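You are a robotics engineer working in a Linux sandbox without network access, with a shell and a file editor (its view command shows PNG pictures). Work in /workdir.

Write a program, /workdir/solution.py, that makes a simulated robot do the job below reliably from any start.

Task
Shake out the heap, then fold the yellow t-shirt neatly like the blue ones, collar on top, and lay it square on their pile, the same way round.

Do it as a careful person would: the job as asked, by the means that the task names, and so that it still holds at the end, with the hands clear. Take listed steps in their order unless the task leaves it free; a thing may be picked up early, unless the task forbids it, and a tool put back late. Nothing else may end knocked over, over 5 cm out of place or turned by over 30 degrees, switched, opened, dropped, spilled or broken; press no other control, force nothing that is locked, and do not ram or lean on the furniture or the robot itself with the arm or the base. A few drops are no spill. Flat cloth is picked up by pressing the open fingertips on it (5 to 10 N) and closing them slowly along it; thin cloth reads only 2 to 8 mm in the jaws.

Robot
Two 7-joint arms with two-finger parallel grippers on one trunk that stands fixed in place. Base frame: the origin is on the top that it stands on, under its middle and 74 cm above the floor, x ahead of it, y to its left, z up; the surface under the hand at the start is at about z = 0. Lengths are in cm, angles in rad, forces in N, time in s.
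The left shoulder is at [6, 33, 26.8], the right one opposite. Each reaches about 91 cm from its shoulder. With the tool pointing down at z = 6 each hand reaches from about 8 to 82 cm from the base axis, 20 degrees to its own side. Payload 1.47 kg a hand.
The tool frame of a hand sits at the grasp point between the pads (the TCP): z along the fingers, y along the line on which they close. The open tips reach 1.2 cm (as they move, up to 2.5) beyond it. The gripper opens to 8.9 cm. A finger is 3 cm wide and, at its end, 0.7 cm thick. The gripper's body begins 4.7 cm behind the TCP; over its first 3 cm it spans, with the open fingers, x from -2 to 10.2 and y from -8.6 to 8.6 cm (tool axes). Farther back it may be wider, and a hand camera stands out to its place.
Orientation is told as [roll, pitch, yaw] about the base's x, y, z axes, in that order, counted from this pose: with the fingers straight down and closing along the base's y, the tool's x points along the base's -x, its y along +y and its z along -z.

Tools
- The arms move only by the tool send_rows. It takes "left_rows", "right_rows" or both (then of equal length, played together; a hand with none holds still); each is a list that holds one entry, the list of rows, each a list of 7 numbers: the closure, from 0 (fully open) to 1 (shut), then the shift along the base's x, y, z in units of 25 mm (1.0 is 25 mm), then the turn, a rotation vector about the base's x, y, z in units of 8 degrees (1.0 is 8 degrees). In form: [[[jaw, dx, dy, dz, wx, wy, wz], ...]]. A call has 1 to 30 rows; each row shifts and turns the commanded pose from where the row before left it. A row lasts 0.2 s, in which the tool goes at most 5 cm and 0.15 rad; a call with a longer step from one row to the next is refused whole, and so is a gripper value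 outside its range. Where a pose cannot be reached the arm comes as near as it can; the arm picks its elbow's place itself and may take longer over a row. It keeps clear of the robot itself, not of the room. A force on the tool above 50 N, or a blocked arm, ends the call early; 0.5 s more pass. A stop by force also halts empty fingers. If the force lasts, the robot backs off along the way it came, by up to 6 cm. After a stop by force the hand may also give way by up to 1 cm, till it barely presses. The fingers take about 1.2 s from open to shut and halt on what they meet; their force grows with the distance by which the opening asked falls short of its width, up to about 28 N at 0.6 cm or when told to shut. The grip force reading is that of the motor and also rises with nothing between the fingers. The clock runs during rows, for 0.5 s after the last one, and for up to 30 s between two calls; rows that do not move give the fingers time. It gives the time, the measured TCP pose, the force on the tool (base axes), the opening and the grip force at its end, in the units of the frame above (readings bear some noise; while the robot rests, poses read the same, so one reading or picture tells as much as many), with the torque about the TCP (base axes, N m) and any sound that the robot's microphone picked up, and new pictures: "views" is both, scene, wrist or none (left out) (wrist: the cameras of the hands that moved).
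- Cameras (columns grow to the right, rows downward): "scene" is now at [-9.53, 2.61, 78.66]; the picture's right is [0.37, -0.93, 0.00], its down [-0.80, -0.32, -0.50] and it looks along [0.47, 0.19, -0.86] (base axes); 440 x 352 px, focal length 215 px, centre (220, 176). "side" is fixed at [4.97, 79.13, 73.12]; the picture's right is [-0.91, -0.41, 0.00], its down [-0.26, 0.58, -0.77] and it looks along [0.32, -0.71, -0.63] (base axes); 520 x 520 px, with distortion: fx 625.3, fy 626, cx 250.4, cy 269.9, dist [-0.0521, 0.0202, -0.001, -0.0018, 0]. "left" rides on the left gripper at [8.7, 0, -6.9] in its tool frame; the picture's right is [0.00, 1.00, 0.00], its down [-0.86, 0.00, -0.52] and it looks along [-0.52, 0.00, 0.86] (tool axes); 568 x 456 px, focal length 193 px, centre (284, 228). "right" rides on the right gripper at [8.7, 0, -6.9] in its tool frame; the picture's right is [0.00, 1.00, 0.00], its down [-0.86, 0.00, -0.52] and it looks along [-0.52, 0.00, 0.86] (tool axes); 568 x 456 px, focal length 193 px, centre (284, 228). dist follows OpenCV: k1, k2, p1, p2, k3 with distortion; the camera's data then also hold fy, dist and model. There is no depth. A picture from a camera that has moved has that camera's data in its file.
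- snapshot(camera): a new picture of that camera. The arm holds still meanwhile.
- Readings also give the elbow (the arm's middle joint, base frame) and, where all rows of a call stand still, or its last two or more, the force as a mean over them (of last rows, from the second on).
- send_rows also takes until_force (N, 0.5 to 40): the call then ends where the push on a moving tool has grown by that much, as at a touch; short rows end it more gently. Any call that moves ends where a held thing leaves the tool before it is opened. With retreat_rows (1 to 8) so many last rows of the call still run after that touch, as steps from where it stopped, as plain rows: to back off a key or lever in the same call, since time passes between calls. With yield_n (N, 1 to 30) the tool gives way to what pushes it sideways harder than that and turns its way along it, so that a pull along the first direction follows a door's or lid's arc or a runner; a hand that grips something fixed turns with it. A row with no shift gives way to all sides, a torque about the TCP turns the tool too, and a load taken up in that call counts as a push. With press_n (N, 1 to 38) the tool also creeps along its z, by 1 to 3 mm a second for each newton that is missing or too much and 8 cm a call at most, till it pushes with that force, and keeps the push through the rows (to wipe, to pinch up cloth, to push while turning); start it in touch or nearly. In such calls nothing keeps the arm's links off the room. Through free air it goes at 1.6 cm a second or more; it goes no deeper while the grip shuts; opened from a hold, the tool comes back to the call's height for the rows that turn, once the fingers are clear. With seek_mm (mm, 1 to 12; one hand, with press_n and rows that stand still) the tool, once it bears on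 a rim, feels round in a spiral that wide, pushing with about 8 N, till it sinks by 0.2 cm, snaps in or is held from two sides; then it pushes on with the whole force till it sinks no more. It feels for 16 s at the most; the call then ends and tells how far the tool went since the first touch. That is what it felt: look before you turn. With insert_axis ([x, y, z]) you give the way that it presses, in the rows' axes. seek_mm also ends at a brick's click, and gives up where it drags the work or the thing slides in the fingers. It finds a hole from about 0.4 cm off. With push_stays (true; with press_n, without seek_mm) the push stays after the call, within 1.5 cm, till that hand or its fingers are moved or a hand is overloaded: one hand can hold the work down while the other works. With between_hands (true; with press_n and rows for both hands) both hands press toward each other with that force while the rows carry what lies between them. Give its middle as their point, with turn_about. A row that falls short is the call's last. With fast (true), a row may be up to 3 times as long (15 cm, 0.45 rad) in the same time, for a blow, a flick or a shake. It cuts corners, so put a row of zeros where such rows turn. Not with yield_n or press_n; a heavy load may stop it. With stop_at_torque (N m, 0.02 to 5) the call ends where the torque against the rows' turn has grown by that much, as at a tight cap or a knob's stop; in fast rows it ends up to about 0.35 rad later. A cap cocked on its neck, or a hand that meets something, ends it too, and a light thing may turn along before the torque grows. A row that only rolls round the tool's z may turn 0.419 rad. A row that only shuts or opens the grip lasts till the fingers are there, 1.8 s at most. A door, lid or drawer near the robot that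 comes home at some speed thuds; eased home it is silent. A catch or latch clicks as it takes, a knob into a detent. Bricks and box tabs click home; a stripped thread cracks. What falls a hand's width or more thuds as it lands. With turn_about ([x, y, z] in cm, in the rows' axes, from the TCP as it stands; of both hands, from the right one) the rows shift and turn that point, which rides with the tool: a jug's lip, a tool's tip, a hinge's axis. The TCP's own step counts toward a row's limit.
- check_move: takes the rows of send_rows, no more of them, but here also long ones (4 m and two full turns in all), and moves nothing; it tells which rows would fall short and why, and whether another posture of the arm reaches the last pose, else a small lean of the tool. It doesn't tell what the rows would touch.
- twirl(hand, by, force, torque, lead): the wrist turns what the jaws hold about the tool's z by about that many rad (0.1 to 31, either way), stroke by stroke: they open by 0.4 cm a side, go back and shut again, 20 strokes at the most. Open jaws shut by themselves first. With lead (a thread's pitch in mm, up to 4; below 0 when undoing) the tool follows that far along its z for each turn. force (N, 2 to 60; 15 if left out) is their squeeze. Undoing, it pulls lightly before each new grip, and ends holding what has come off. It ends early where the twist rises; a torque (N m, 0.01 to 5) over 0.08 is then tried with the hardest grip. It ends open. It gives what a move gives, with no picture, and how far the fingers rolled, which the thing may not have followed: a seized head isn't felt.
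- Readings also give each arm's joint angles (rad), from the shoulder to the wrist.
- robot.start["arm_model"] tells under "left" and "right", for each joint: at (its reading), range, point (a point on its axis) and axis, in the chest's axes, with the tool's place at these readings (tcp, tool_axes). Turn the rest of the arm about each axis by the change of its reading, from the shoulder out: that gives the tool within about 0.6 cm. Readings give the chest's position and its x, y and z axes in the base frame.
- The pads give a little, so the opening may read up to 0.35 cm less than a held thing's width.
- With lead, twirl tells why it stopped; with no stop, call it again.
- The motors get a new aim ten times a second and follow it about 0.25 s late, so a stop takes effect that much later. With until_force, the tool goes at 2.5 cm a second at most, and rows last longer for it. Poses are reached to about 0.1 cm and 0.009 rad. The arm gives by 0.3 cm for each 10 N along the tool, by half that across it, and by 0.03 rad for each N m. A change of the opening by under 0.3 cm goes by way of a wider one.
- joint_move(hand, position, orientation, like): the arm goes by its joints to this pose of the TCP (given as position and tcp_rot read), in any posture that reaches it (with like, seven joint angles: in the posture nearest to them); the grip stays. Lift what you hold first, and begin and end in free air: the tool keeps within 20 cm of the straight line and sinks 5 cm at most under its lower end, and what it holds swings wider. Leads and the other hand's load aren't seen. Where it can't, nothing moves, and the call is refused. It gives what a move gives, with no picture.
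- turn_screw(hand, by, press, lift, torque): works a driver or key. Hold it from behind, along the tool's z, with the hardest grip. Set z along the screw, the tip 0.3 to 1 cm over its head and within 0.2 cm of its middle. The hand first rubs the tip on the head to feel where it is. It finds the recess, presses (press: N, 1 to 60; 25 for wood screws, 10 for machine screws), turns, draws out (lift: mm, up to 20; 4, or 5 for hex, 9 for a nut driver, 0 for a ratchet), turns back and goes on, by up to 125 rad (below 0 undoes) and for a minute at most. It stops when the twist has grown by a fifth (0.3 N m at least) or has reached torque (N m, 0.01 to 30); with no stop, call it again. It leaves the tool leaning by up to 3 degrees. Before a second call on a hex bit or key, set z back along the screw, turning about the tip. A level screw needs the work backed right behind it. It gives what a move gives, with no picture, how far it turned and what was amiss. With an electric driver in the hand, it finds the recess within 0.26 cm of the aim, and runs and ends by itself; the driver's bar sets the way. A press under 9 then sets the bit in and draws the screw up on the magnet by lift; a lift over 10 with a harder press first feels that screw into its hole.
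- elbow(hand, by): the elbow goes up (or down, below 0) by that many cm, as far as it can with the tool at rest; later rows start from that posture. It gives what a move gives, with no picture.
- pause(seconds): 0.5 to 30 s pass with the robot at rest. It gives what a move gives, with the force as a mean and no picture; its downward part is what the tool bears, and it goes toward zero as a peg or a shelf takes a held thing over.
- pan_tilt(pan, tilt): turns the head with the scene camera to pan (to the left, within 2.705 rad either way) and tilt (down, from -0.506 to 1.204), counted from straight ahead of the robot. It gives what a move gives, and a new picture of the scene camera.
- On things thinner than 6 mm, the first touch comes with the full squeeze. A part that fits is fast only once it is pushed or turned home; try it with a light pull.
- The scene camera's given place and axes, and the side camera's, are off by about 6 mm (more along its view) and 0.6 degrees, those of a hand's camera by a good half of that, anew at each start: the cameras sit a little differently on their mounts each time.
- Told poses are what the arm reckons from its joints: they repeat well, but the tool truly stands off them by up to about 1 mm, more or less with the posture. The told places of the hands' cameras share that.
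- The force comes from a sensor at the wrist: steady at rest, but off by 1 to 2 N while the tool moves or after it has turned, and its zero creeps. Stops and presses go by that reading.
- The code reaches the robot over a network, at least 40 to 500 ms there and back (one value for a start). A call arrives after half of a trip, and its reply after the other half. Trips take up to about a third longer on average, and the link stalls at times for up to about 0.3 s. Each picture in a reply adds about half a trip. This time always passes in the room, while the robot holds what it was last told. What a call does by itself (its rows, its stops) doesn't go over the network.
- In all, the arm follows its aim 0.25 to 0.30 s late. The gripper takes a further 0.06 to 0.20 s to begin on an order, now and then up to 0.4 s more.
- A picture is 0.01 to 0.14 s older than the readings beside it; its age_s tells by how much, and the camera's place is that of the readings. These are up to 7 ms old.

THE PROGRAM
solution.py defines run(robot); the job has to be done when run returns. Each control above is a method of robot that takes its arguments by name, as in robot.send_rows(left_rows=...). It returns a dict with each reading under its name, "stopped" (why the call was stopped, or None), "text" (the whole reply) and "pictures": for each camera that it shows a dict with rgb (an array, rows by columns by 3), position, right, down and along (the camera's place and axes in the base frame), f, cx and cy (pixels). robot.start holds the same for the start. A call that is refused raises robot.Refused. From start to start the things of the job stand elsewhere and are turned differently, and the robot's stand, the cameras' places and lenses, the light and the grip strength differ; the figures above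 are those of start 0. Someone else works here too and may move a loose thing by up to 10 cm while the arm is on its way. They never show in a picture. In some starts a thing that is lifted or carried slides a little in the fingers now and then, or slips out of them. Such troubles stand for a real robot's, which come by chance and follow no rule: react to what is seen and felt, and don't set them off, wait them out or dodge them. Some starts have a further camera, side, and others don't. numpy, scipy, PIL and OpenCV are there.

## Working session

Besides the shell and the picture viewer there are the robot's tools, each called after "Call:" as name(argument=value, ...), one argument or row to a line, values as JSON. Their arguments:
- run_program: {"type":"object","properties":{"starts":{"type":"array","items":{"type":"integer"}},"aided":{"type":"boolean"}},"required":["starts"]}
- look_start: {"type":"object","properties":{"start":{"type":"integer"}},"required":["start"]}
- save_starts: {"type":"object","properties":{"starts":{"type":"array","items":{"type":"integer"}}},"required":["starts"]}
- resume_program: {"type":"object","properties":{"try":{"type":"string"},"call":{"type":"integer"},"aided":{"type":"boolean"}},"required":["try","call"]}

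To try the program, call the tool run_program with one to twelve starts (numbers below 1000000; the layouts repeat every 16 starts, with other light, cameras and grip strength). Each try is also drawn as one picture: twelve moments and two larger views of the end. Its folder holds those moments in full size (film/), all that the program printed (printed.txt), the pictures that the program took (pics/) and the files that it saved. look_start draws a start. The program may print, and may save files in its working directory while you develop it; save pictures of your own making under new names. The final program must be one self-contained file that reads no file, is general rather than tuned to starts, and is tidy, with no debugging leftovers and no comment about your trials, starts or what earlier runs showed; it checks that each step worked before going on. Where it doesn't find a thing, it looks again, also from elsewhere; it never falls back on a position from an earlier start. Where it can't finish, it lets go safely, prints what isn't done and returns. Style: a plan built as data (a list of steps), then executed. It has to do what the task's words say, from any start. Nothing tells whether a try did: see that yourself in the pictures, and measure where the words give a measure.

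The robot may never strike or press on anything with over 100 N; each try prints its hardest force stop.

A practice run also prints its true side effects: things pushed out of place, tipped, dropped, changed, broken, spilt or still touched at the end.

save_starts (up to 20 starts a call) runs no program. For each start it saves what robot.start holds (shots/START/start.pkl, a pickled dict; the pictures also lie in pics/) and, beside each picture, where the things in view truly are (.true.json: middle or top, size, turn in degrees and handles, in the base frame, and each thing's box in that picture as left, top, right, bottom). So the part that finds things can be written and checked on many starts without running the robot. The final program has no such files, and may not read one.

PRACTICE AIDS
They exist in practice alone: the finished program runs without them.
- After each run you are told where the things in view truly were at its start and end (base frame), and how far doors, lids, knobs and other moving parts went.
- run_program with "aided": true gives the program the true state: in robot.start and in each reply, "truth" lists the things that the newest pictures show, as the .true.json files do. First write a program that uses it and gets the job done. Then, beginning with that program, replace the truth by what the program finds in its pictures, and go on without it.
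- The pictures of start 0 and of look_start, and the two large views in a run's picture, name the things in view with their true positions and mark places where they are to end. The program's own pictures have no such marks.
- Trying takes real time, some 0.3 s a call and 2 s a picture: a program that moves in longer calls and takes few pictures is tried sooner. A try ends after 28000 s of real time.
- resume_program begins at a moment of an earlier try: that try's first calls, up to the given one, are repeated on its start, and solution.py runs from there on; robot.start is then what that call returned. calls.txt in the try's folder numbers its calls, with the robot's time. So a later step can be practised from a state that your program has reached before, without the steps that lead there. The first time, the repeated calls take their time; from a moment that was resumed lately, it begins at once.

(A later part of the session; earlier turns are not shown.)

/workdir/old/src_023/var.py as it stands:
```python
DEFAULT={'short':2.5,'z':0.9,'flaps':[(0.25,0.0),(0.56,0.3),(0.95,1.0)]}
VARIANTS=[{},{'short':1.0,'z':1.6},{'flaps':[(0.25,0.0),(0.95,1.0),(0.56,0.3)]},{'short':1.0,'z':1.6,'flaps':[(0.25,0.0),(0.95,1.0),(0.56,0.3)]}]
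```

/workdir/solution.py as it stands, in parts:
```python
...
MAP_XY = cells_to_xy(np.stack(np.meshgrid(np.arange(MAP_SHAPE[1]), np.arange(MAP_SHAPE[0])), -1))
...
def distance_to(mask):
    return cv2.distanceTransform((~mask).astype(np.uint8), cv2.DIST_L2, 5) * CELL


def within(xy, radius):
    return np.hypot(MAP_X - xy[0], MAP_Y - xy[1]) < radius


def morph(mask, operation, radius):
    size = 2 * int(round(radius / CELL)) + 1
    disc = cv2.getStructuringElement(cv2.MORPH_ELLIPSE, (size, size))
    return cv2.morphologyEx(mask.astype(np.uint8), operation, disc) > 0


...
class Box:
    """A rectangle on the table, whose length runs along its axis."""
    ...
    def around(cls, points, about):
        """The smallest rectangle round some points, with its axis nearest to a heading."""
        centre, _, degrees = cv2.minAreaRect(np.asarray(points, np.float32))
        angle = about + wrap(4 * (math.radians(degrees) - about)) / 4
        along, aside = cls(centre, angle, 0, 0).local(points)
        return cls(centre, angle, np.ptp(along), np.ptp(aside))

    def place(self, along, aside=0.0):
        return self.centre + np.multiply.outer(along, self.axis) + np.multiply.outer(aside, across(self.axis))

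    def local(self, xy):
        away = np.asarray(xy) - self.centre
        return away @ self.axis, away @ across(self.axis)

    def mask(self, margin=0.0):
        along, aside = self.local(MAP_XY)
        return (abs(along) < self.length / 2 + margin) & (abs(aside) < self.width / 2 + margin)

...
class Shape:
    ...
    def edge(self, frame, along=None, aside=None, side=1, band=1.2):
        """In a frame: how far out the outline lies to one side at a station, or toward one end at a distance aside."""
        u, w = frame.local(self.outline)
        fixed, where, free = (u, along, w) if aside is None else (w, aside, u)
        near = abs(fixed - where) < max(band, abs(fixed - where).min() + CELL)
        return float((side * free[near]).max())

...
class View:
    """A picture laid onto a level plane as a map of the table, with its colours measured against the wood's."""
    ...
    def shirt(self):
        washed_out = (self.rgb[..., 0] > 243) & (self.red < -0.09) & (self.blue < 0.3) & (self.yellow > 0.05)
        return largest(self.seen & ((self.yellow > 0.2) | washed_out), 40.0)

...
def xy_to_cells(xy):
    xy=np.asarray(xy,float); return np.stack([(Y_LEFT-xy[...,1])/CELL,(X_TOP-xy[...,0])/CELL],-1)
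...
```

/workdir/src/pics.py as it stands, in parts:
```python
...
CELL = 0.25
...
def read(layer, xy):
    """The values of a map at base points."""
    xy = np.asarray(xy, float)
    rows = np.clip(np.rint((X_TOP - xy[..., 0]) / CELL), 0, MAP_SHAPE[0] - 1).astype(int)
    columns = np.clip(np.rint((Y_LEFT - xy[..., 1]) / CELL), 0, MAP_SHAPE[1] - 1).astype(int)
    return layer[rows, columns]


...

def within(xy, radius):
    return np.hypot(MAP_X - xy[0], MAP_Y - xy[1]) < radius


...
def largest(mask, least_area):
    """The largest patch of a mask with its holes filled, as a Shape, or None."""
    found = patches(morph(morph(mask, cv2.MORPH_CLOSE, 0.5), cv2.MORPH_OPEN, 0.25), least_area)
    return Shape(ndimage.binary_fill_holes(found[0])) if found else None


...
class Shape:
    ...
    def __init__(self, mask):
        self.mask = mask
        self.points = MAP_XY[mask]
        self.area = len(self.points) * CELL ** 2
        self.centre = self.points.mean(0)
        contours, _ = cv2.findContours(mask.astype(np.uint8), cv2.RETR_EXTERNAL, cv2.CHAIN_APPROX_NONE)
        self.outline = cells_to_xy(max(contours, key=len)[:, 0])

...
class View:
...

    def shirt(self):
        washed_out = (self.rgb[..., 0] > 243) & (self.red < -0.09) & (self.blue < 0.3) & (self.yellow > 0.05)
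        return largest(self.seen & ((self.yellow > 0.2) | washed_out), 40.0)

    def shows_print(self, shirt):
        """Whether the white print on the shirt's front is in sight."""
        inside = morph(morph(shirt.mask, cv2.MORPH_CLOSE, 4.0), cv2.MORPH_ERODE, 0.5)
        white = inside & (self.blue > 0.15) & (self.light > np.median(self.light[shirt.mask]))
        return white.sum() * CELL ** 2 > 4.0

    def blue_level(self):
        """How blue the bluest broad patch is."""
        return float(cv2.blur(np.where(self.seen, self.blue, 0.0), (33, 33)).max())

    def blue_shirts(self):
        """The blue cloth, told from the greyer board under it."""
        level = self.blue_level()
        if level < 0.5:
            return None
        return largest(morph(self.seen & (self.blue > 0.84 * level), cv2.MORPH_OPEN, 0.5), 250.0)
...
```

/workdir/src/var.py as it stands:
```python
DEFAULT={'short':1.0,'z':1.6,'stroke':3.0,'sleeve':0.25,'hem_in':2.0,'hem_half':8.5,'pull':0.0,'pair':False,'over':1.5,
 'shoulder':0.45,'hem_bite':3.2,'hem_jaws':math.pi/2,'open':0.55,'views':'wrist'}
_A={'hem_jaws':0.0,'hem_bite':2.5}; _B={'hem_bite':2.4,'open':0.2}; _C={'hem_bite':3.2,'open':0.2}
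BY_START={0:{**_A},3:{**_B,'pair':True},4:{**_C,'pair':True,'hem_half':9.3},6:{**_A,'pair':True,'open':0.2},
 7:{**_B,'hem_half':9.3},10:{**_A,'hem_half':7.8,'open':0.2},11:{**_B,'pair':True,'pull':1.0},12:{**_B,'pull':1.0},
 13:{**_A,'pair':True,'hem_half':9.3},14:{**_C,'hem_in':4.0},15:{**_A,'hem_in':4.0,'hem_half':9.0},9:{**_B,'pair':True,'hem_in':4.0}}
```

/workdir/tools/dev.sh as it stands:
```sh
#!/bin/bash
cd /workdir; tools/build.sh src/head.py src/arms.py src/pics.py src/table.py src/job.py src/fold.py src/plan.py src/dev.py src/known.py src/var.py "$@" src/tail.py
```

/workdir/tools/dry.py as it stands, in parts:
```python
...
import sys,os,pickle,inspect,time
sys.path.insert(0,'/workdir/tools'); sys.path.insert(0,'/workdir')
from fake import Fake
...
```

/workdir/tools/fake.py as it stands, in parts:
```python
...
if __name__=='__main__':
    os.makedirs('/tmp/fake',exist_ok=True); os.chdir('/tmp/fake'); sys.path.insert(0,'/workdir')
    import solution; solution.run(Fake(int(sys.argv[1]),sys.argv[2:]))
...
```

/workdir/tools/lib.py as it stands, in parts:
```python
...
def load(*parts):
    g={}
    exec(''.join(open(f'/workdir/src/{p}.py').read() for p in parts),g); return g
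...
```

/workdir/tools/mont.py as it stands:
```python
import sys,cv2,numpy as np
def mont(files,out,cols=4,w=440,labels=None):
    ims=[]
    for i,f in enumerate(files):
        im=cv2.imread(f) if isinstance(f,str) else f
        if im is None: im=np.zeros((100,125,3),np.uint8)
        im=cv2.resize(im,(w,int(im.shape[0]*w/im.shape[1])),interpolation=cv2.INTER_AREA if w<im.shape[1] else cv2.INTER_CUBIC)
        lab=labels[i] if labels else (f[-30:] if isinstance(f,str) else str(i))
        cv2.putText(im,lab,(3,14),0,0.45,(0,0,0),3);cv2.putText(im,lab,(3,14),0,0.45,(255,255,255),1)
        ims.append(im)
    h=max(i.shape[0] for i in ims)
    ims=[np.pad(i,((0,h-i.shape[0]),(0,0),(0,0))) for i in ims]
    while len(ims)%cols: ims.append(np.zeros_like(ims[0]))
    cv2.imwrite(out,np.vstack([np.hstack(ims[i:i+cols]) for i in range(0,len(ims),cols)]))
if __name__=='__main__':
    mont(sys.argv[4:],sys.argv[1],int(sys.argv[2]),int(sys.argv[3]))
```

View /workdir/view/a.png

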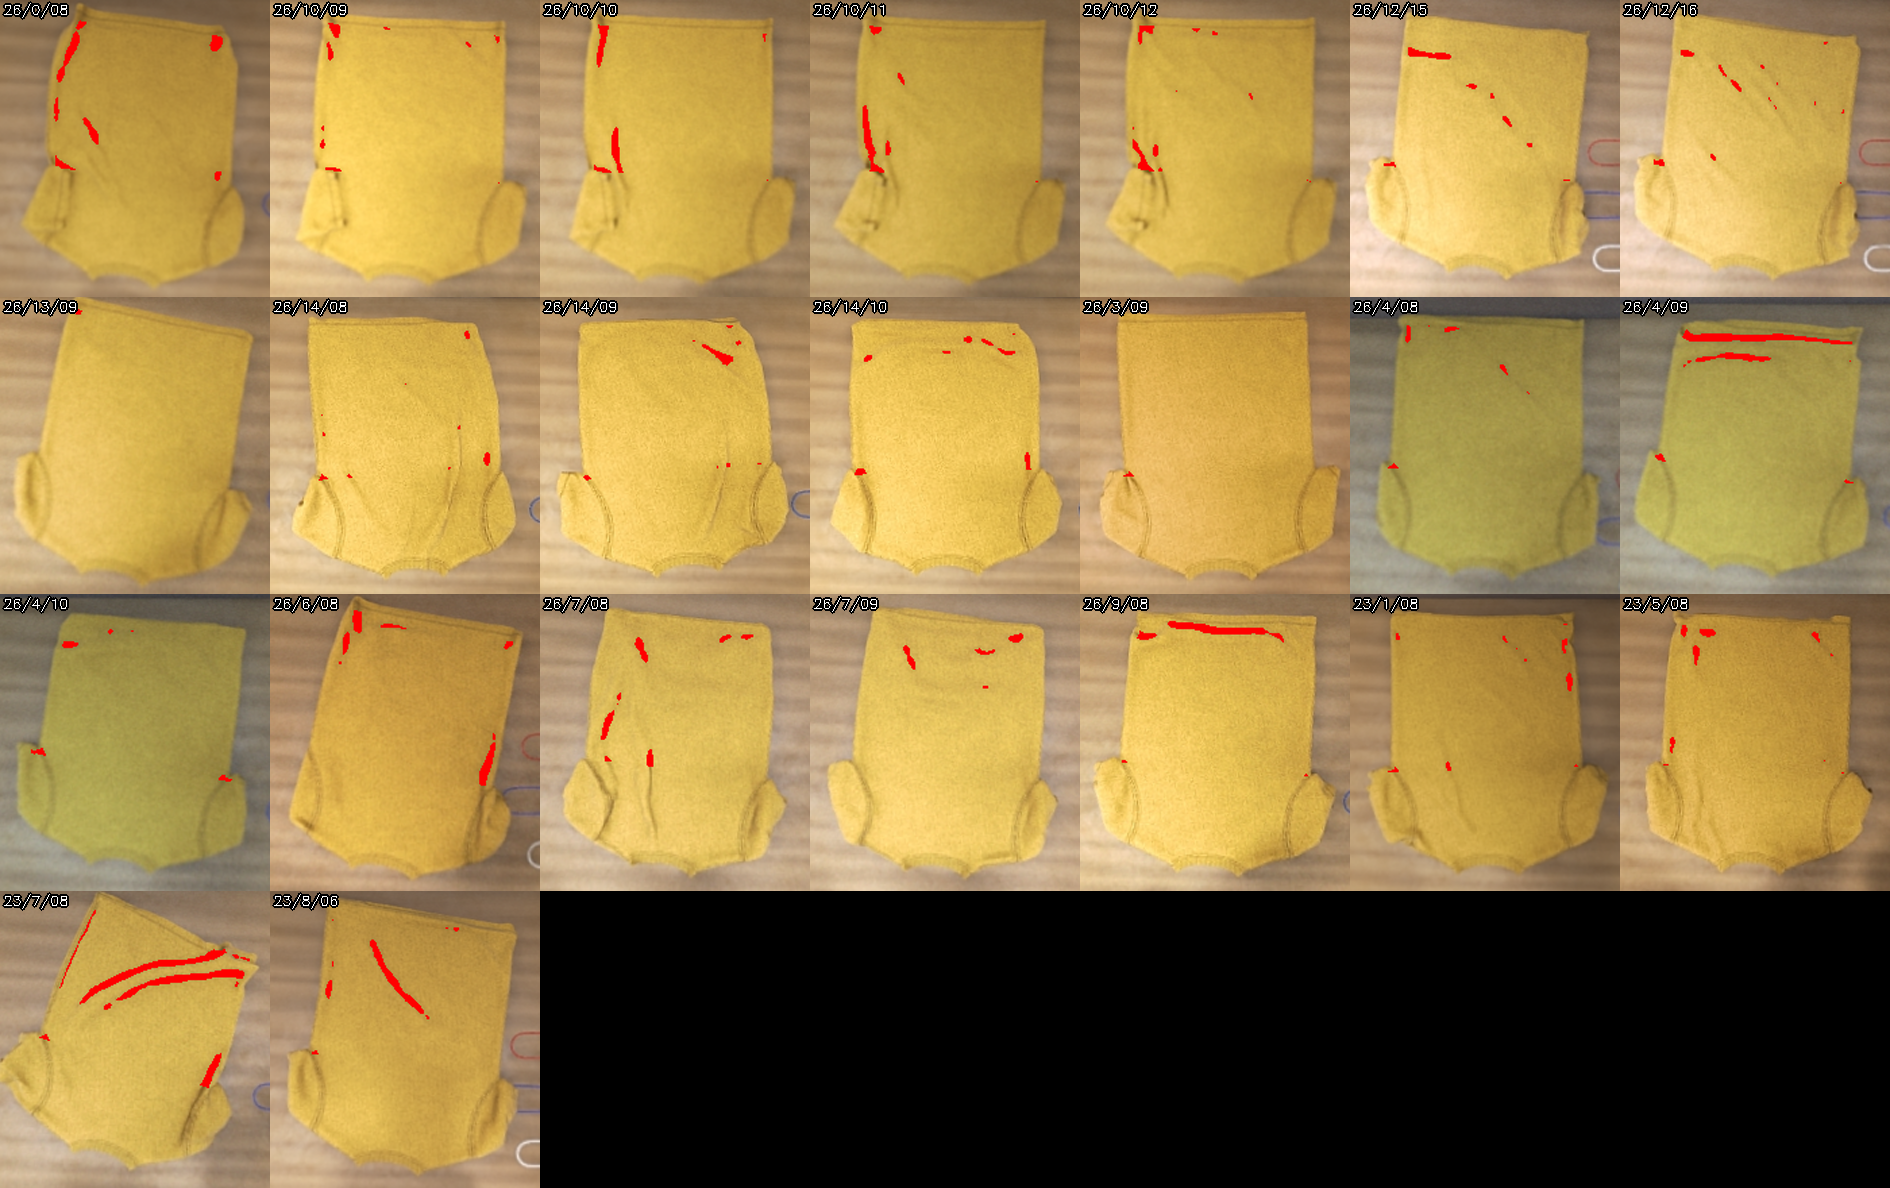

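```bash
cd /workdir && grep -a -B6 'slipped' runs/023_start0/log.txt | grep -v '   T '| cut -c1-200 | head -8; cat > /tmp/pk.py <<'E'
import sys,glob,pickle; sys.path.insert(0,'/workdir/tools'); sys.path.insert(0,'/workdir')
import os; os.chdir('/tmp/fake')
import solution as S, numpy as np, cv2, math
from mont import mont
fs=[];ls=[]
files=[sorted(glob.glob(d+'/v*packet.pkl'))[:1] for d in sorted(glob.glob('/workdir/runs/02[63]_start*'))]
files+=[sorted(glob.glob(d+'/v*load.pkl'))[:1] for d in sorted(glob.glob('/workdir/runs/026_start*'))]
for k,f in enumerate(sum(files,[])):
    pic,truth=pickle.load(open(f,'rb')); v=S.View(pic,2.0 if 'packet' in f else 6.8); sh=v.shirt(); b=S.Box.around(sh.outline,0.0)
    inside=S.morph(sh.mask,cv2.MORPH_ERODE,0.5)
    white=inside&(v.blue>0.15)&(v.light>np.median(v.light[sh.mask]))
    pr=b.local(S.MAP_XY[white].mean(0)) if white.any() else (9,9)
    cloth=inside&(S.distance_to(white|(v.yellow<0.15))>0.75); m=cloth.astype(np.float32)
    def bl(s): return cv2.GaussianBlur(v.light*m,(0,0),s)/np.maximum(cv2.GaussianBlur(m,(0,0),s),1e-3)
    dog=bl(8)-bl(1.6)
    reg=cloth&S.morph(sh.mask,cv2.MORPH_ERODE,1.0)&S.Box(b.place(-2.0),b.angle,b.length-4,40).mask()&~S.within(b.place(b.length/2-1),8.5)
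    st=np.linspace(-0.42,0.3,9)*b.length
    e={s:np.array([sh.edge(b,along=u,side=s,band=0.4) for u in st]) for s in(1,-1)}
    name=f.split('/')[-2][1:].replace('_start','/')+'/'+f.split('/')[-1][5:-4]
    print(name,f'{b.length:.1f}x{b.width:.1f} fill {sh.area/b.length/b.width:.3f} print',np.round(pr,1),round(white.sum()/16),'out',[round(b.width/2-np.median(e[s]),1) for s in(1,-1)],'wr',[round(((dog>t)&reg).sum()/16) for t in(.02,0.035,0.05)])
    c=S.xy_to_cells(b.centre).astype(int); im=np.clip(v.rgb[...,::-1],0,255).astype(np.uint8)
    im[(dog>0.035)&reg]=(0,0,255)
    cv2.imwrite(f'/tmp/fake/f{k}.png',im[max(c[1]-70,0):c[1]+70,c[0]-70:c[0]+70]); fs.append(f'/tmp/fake/f{k}.png'); ls.append(name)
mont(fs,'/workdir/view/a.png',7,240,ls)
E
timeout 300 python3 /tmp/pk.py | sed 's/np.float64//g'
```

```text
hover left 0.0 0.0
  #72 r1267 t169.1  L[39.5 58.0 6.5] F[-0.1 0.1 0.3] o4.32 j7 -1.4 ez55 R[61.0 30.8 5.8] F[-0.1 -0.4 0.5] o4.24 j7 0.2 ez31
  #73 r1295 t171.0  L[39.6 58.1 2.6] F[-2.3 -0.6 10.9] o4.29 j7 -1.5 ez54 R[61.0 30.8 3.2] F[-0.4 -0.3 6.0] o4.24 j7 0.3 ez29
  #74 r1317 t173.8  L[38.5 57.1 2.7] F[1.0 0.4 3.2] o0.48 j7 -1.5 ez55 R[60.0 31.7 3.0] F[0.3 -0.4 5.5] o0.16 j7 0.3 ez29
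  #75 r1353 t178.2  L[41.7 47.5 53.4] F[-0.2 0.0 -0.3] o0.48 j7 -1.9 ez56 R[41.1 14.8 53.1] F[-0.1 -0.3 0.3] o0.0 j7 0.7 ez54
SETBACK lay it out by the shoulders the cloth slipped out of the fingers
23/11/packet 23.9x23.7 fill 0.770 print [9 9] 0 out [(1.8), (0.2)] wr [28, 12, 7]
23/12/packet 23.7x23.2 fill 0.764 print [9 9] 0 out [(0.2), (1.9)] wr [35, 15, 8]
23/13/packet 23.2x27.8 fill 0.804 print [9 9] 0 out [(0.5), (0.4)] wr [52, 26, 17]
23/7/packet 21.2x24.6 fill 0.799 print [9 9] 0 out [(0.3), (0.3)] wr [18, 4, 2]
26/10/packet 23.2x23.3 fill 0.879 print [-2.6 -1. ] 42 out [(0.4), (0.3)] wr [45, 31, 26]
26/13/packet 23.9x22.1 fill 0.914 print [-2.7 -1. ] 45 out [(0.9), (0.2)] wr [38, 15, 7]
26/14/packet 24.0x22.7 fill 0.817 print [9 9] 0 out [(0.6), (0.2)] wr [35, 13, 2]
26/3/packet 23.8x21.0 fill 0.949 print [-3.1 -0.6] 44 out [(0.2), (0.2)] wr [18, 8, 4]
26/4/packet 22.8x21.2 fill 0.778 print [9 9] 0 out [(0.5), (0.2)] wr [23, 10, 5]
26/6/packet 23.4x24.6 fill 0.762 print [9 9] 0 out [(1.8), (0.1)] wr [18, 6, 2]
26/7/packet 23.2x24.4 fill 0.918 print [-2.3  1.3] 44 out [(0.1), (0.3)] wr [27, 14, 6]
26/9/packet 23.2x21.4 fill 0.917 print [-3.  -1.5] 38 out [(0.7), (0.1)] wr [54, 30, 17]
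26/13/load 23.5x22.6 fill 0.793 print [9 9] 0 out [(0.3), (0.1)] wr [26, 6, 0]
26/14/load 24.5x22.5 fill 0.827 print [9 9] 0 out [(0.3), (0.2)] wr [27, 11, 4]
26/3/load 23.8x21.2 fill 0.835 print [9 9] 0 out [(0.0), (0.2)] wr [21, 4, 1]
26/4/load 23.4x21.5 fill 0.818 print [9 9] 0 out [(0.2), (0.2)] wr [27, 9, 4]
26/6/load 23.9x23.2 fill 0.806 print [9 9] 0 out [(0.2), (0.4)] wr [22, 5, 1]
26/7/load 23.9x24.6 fill 0.817 print [9 9] 0 out [(0.4), (0.4)] wr [27, 10, 4]
26/9/load 23.4x22.5 fill 0.901 print [-3.8 -1.1] 41 out [(0.9), (0.3)] wr [51, 26, 16]
```

```bash
cd /workdir && python3 - <<'E'
s=open('src/pics.py').read()
old=s[s.index("    def shirt(self):"):s.index("    def blue_level(self):")]
new='''    def shirt(self):
        """The yellow shirt with the print on it, or None."""
        washed_out = (self.rgb[..., 0] > 243) & (self.red < -0.09) & (self.blue < 0.3) & (self.yellow > 0.05)
        cloth = largest(self.seen & ((self.yellow > 0.2) | washed_out), 40.0)
        return cloth and largest(cloth.mask | self.print_on(cloth), 0.0)

    def print_on(self, shirt):
        """What is in sight of the white print on the shirt's front."""
        inside = morph(morph(shirt.mask, cv2.MORPH_CLOSE, 4.0), cv2.MORPH_ERODE, 0.5)
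        return inside & (self.blue > 0.15) & (self.light > np.median(self.light[shirt.mask]))

    def creases(self, shirt, region):
        """The area of the shadows that creases cast in a region of the shirt."""
        cloth = morph(shirt.mask, cv2.MORPH_ERODE, 0.5) & (distance_to(self.print_on(shirt)) > 1.0)
        broad, fine = (cv2.GaussianBlur(self.light * cloth, (0, 0), blur)
                       / np.maximum(cv2.GaussianBlur(np.float32(cloth), (0, 0), blur), 1e-3) for blur in (8.0, 1.6))
        return area((broad - fine > 0.035) & region & cloth & morph(shirt.mask, cv2.MORPH_ERODE, 1.0))

'''
s=s.replace(old,new)
s=s.replace('''def within(xy, radius):''','''def area(mask):
    return float(mask.sum()) * CELL ** 2


def within(xy, radius):''')
s=s.replace("self.area = len(self.points) * CELL ** 2","self.area = area(mask)")
open('src/pics.py','w').write(s)
s=open('/tmp/pk.py').read()
s=s.replace("white=inside&(v.blue>0.15)&(v.light>np.median(v.light[sh.mask]))","white=v.print_on(sh)")
s=s.replace("'wr',[","'cr',round(v.creases(sh,S.Box(b.place(-2.0),b.angle,b.length-4,40).mask()&~S.within(b.place(b.length/2-1),9.5)&~S.Box(b.place(-b.length/2,pr[1]),b.angle,12,6).mask())),'wr',[")
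open('/tmp/pk.py','w').write(s)
E
tools/dev.sh; timeout 300 python3 /tmp/pk.py | sed 's/np.float64//g'
```

```text
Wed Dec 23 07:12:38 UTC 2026
23/11/packet 23.9x23.7 fill 0.865 print [-6.5 -0.3] 45 out [(1.8), (0.2)] cr 8 wr [29, 13, 7]
23/12/packet 23.7x23.2 fill 0.867 print [-5.2  0.3] 46 out [(0.2), (1.9)] cr 12 wr [35, 15, 8]
23/13/packet 23.2x27.8 fill 0.881 print [-4.8 -1.9] 39 out [(0.5), (0.4)] cr 22 wr [52, 26, 17]
23/7/packet 21.2x24.6 fill 0.908 print [-4.3  2.2] 48 out [(0.3), (0.3)] cr 4 wr [19, 5, 2]
26/10/packet 23.2x23.3 fill 0.879 print [-2.6 -1. ] 42 out [(0.4), (0.3)] cr 29 wr [45, 31, 26]
26/13/packet 23.9x22.1 fill 0.914 print [-2.7 -1. ] 45 out [(0.9), (0.2)] cr 12 wr [38, 15, 7]
26/14/packet 24.0x22.7 fill 0.910 print [-5.4 -0.4] 44 out [(0.6), (0.2)] cr 11 wr [35, 13, 2]
26/3/packet 23.8x21.0 fill 0.949 print [-3.1 -0.6] 44 out [(0.2), (0.2)] cr 7 wr [18, 8, 4]
26/4/packet 22.8x21.2 fill 0.888 print [-4.  -0.8] 42 out [(0.5), (0.2)] cr 11 wr [27, 12, 6]
26/6/packet 23.4x24.6 fill 0.858 print [-3.5 -1. ] 46 out [(1.8), (0.1)] cr 6 wr [20, 7, 2]
26/7/packet 23.2x24.4 fill 0.918 print [-2.3  1.3] 44 out [(0.1), (0.3)] cr 12 wr [27, 14, 6]
26/9/packet 23.2x21.4 fill 0.917 print [-3.  -1.5] 38 out [(0.7), (0.1)] cr 28 wr [54, 30, 17]
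26/13/load 23.5x22.6 fill 0.900 print [-3.4 -0.5] 47 out [(0.3), (0.1)] cr 7 wr [29, 8, 0]
26/14/load 24.5x22.5 fill 0.926 print [-6.  0.] 51 out [(0.3), (0.2)] cr 5 wr [28, 11, 4]
26/3/load 23.8x21.2 fill 0.944 print [-3.6 -0.3] 47 out [(0.0), (0.2)] cr 5 wr [23, 5, 1]
26/4/load 23.4x21.5 fill 0.924 print [-5.1 -0.6] 44 out [(0.2), (0.2)] cr 10 wr [29, 10, 4]
26/6/load 23.9x23.2 fill 0.909 print [-4.3  0.2] 48 out [(0.2), (0.4)] cr 5 wr [25, 5, 1]
26/7/load 23.9x24.6 fill 0.915 print [-3.7  1. ] 46 out [(0.4), (0.4)] cr 9 wr [28, 10, 4]
26/9/load 23.4x22.5 fill 0.901 print [-3.8 -1.1] 41 out [(0.9), (0.3)] cr 22 wr [51, 26, 16]
```

View /workdir/view/a.png

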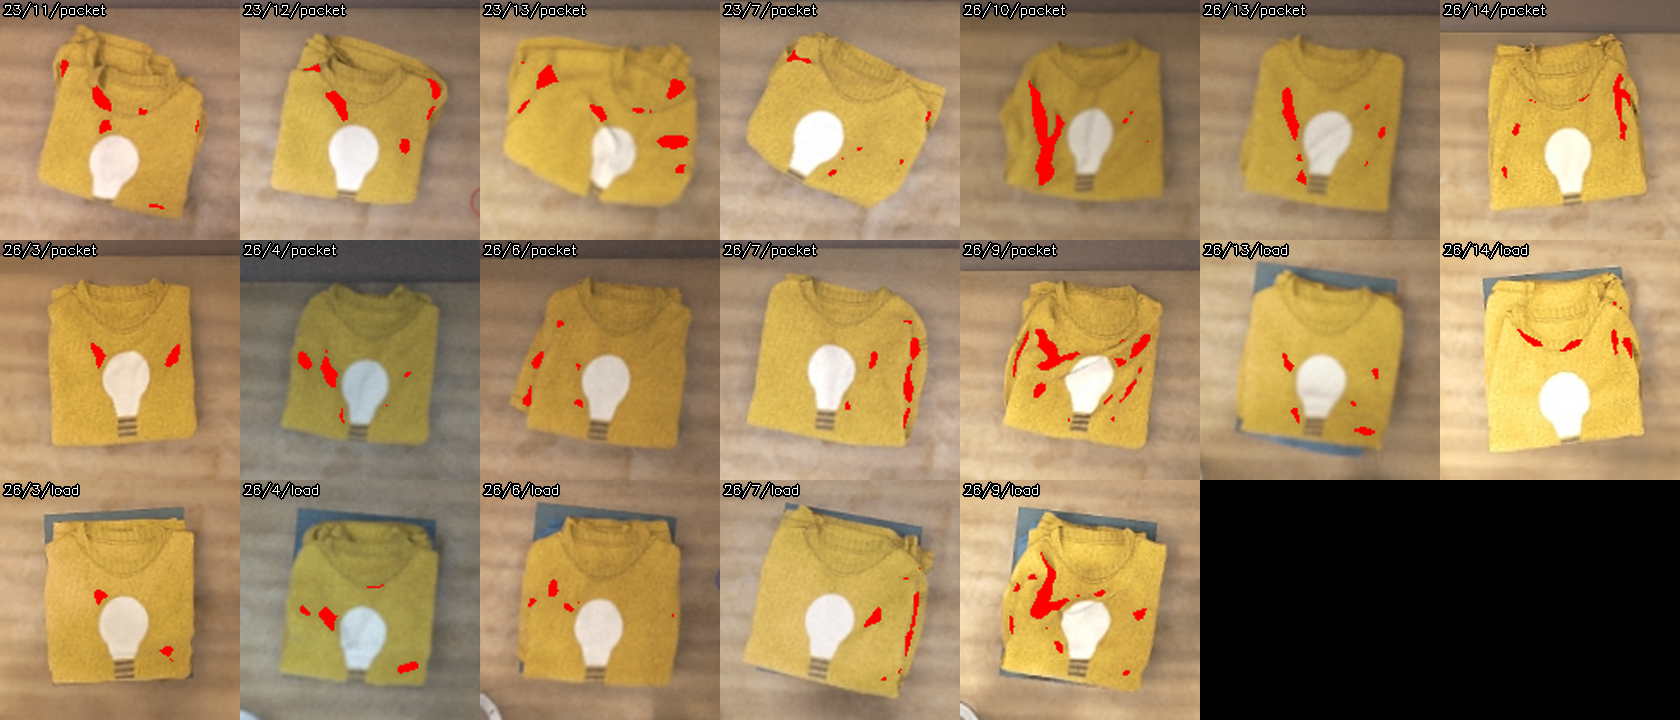

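```bash
cd /workdir && for s in 3 4 6 7 9 13 14; do echo "== $s"; grep -a -E '^(loaded|pile|station|load )|   B ' runs/026_start$s/log.txt | awk '/^pile/{p=$0} /^load /{print p; print} /^loaded/{print; for(i in B) print "     " B[i]; delete B} /  B /{B[n++%3]=$0}' | cut -c1-100 | tr -s ' ' | tr '\n' ';' | sed 's/; B/ B/g' | tr ';' '\n'; done | head -50; grep -a -c . runs/026_start3/log.txt
```

```text
== 3
loaded <32.3 7.7 3.1deg 25.6x23.1> <31.1 7.1 0.0deg 23.8x21.3> B fold 31.4 7.8 1.9 2.0 B pile 30.8 7.4 0.5 3.0 B fold 30.1 7.0 4.0 4.0
pile <31.1 7.6 3.1deg 28.0x23.2> <30.9 7.4 1.4deg 23.0x20.4>
load <0.3 -0.4 -1.4deg 23.8x21.3>
loaded <32.3 7.7 3.0deg 25.6x23.1> <31.1 7.2 -0.0deg 23.8x21.5> B fold 30.1 7.0 4.0 4.0 B fold 31.4 7.8 1.9 2.0
loaded <45.5 56.7 -12.2deg 16.3x22.9> <45.2 56.2 -19.3deg 13.8x20.8> B fold 38.7 57.5 4.0 -11.0 B fold 39.9 57.1 1.9 -14.0
loaded <18.2 65.7 -26.6deg 25.3x22.8> <16.9 65.8 -27.9deg 23.3x21.6> B fold 17.1 66.4 1.9 -28.0 B fold 15.9 66.0 4.0 -26.0
== 4
loaded <31.8 12.6 -5.0deg 25.3x22.3> <30.9 12.2 -5.2deg 23.4x21.5> B fold 29.9 11.9 4.0 -4.0 B fold 30.8 11.9 1.9 -6.0 B pile 30.5 12.1 0.5 -5.0
pile <30.5 12.2 -4.8deg 28.0x23.3> <30.3 12.3 -5.7deg 23.0x20.3>
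load <0.6 -0.5 0.7deg 23.4x21.5>
loaded <31.8 12.6 -5.0deg 25.2x22.3> <30.9 12.3 -5.0deg 23.4x21.5> B fold 30.8 11.9 1.9 -6.0 B fold 29.9 11.9 4.0 -4.0
loaded <36.0 74.9 0.0deg 25.0x22.2> <35.1 74.5 0.0deg 23.2x21.5> B fold 34.0 74.0 4.0 1.0 B fold 34.9 74.4 1.9 -2.0
loaded <11.2 74.1 0.0deg 25.0x22.8> <10.4 74.0 0.0deg 23.2x21.5> B fold 9.3 73.4 4.0 1.0 B fold 10.2 73.9 1.9 -1.0
== 6
loaded <28.7 10.4 -3.4deg 26.5x23.2> <27.4 10.5 -2.2deg 23.9x23.2> B fold 26.3 11.2 4.0 -5.0 B fold 27.9 10.8 1.9 -8.0 B pile 27.6 11.1 0.5 -7.0
pile <27.6 10.8 -5.9deg 28.3x23.3> <27.3 11.0 -6.3deg 23.3x20.3>
load <-0.3 -0.1 1.6deg 23.9x23.2>
loaded <28.7 10.4 -3.9deg 26.4x23.3> <27.4 10.5 -2.3deg 24.0x23.1> B fold 27.9 10.8 1.9 -8.0 B fold 26.3 11.2 4.0 -5.0
loaded <42.1 12.4 14.0deg 26.3x23.2> <40.9 11.9 15.3deg 23.9x22.8> B fold 39.7 12.2 4.0 13.0 B fold 41.5 13.5 1.9 10.0
loaded <13.9 75.6 24.5deg 26.6x23.2> <12.9 75.0 25.0deg 24.2x22.9> B fold 11.7 75.1 4.0 23.0 B fold 13.1 76.2 1.9 20.0
== 7
loaded <31.0 5.8 -11.1deg 26.0x24.3> <30.4 5.9 -15.5deg 23.9x24.6> B fold 28.9 6.7 4.0 -10.0 B fold 30.3 6.1 1.9 -12.0 B pile 30.0 6.7 0.5 -10.0
pile <30.1 6.0 -10.0deg 28.0x23.3> <29.9 6.3 -11.3deg 23.0x20.4>
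load <0.4 -0.2 -3.1deg 23.9x24.6>
loaded <31.1 5.8 -11.3deg 26.0x24.3> <30.4 5.9 -15.2deg 24.0x24.6> B fold 28.9 6.7 4.0 -10.0
loaded <32.0 66.3 6.5deg 25.9x24.4> <31.1 66.2 2.4deg 24.0x24.6> B fold 29.7 66.5 4.0 8.0
loaded <13.8 63.4 16.9deg 26.0x24.5> <12.9 63.2 13.8deg 24.0x24.6> B fold 11.6 63.3 4.0 19.0
== 9
loaded <30.3 10.0 -8.5deg 25.5x22.4> <29.5 10.1 -10.3deg 23.4x22.5> B fold 28.1 10.8 4.0 -6.0 B fold 29.1 10.6 1.9 -8.0 B pile 28.8 11.0 0.5 -7.0
pile <29.0 10.5 -6.5deg 27.8x23.2> <28.8 10.5 -6.7deg 23.2x20.2>
load <0.5 -0.0 -1.5deg 23.4x22.5>
loaded <30.2 10.0 -8.5deg 25.5x22.4> <29.4 10.0 -10.1deg 23.5x22.4> B fold 29.1 10.6 1.9 -8.0 B fold 28.1 10.8 4.0 -6.0
loaded <44.4 62.0 -18.2deg 23.5x23.2> <44.3 61.6 -22.7deg 19.8x21.8> B fold 41.5 63.1 4.0 -18.0 B fold 42.6 63.1 1.9 -20.0
loaded <13.1 73.4 -18.4deg 25.3x23.3> <12.1 73.5 -23.4deg 23.5x22.0> B fold 11.0 74.2 4.0 -18.0 B fold 12.2 74.2 1.9 -20.0
== 13
loaded <28.6 7.8 -7.9deg 25.4x23.7> <27.2 7.5 -10.6deg 23.5x22.6> B fold 26.9 7.6 1.9 -9.0 B pile 26.5 8.0 0.5 -7.0 B fold 24.3 8.4 4.0 -10.0
pile <27.2 8.1 -7.1deg 28.3x23.6> <27.0 8.0 -6.3deg 23.5x20.5>
load <0.2 -0.4 -3.5deg 23.5x22.6>
loaded <28.6 7.8 -7.9deg 25.4x23.7> <27.1 7.5 -11.3deg 23.5x22.6> B fold 24.3 8.4 4.0 -10.0
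loaded <38.2 58.9 -11.3deg 23.0x23.3> <36.4 59.0 -17.5deg 21.4x22.0> B fold 32.6 60.0 4.0 -15.0 B fold 35.1 59.0 1.9 -14.0
loaded <14.2 67.3 -26.6deg 25.0x23.3> <13.0 67.4 -30.1deg 22.9x21.8> B fold 10.2 68.7 4.0 -29.0 B fold 10.2 68.7 4.0 -29.0
== 14
loaded <33.3 11.0 3.2deg 27.1x22.3> <32.8 11.1 3.9deg 24.5x22.5> B fold 32.0 10.8 4.0 6.0 B fold 33.5 11.7 1.9 4.0 B pile 32.8 11.1 0.5 5.0
pile <32.7 11.4 5.0deg 27.9x23.2> <32.6 11.3 5.0deg 23.1x20.3>
load <0.1 0.1 0.7deg 24.5x22.5>
loaded <33.3 11.0 3.3deg 27.1x22.4> <32.8 11.0 3.0deg 24.8x22.3> B fold 33.5 11.7 1.9 4.0 B fold 32.0 10.8 4.0 6.0
loaded <33.1 63.9 -4.8deg 27.0x22.4> <34.5 63.6 -9.0deg 21.8x22.3> B fold 31.7 63.9 4.0 -3.0 B fold 32.9 64.0 1.9 -5.0
loaded <19.4 66.5 -14.9deg 27.4x22.1> <19.1 66.9 -12.4deg 24.3x22.6> B fold 17.9 67.0 4.0 -11.0 B fold 19.2 66.4 1.9 -12.0
273
```

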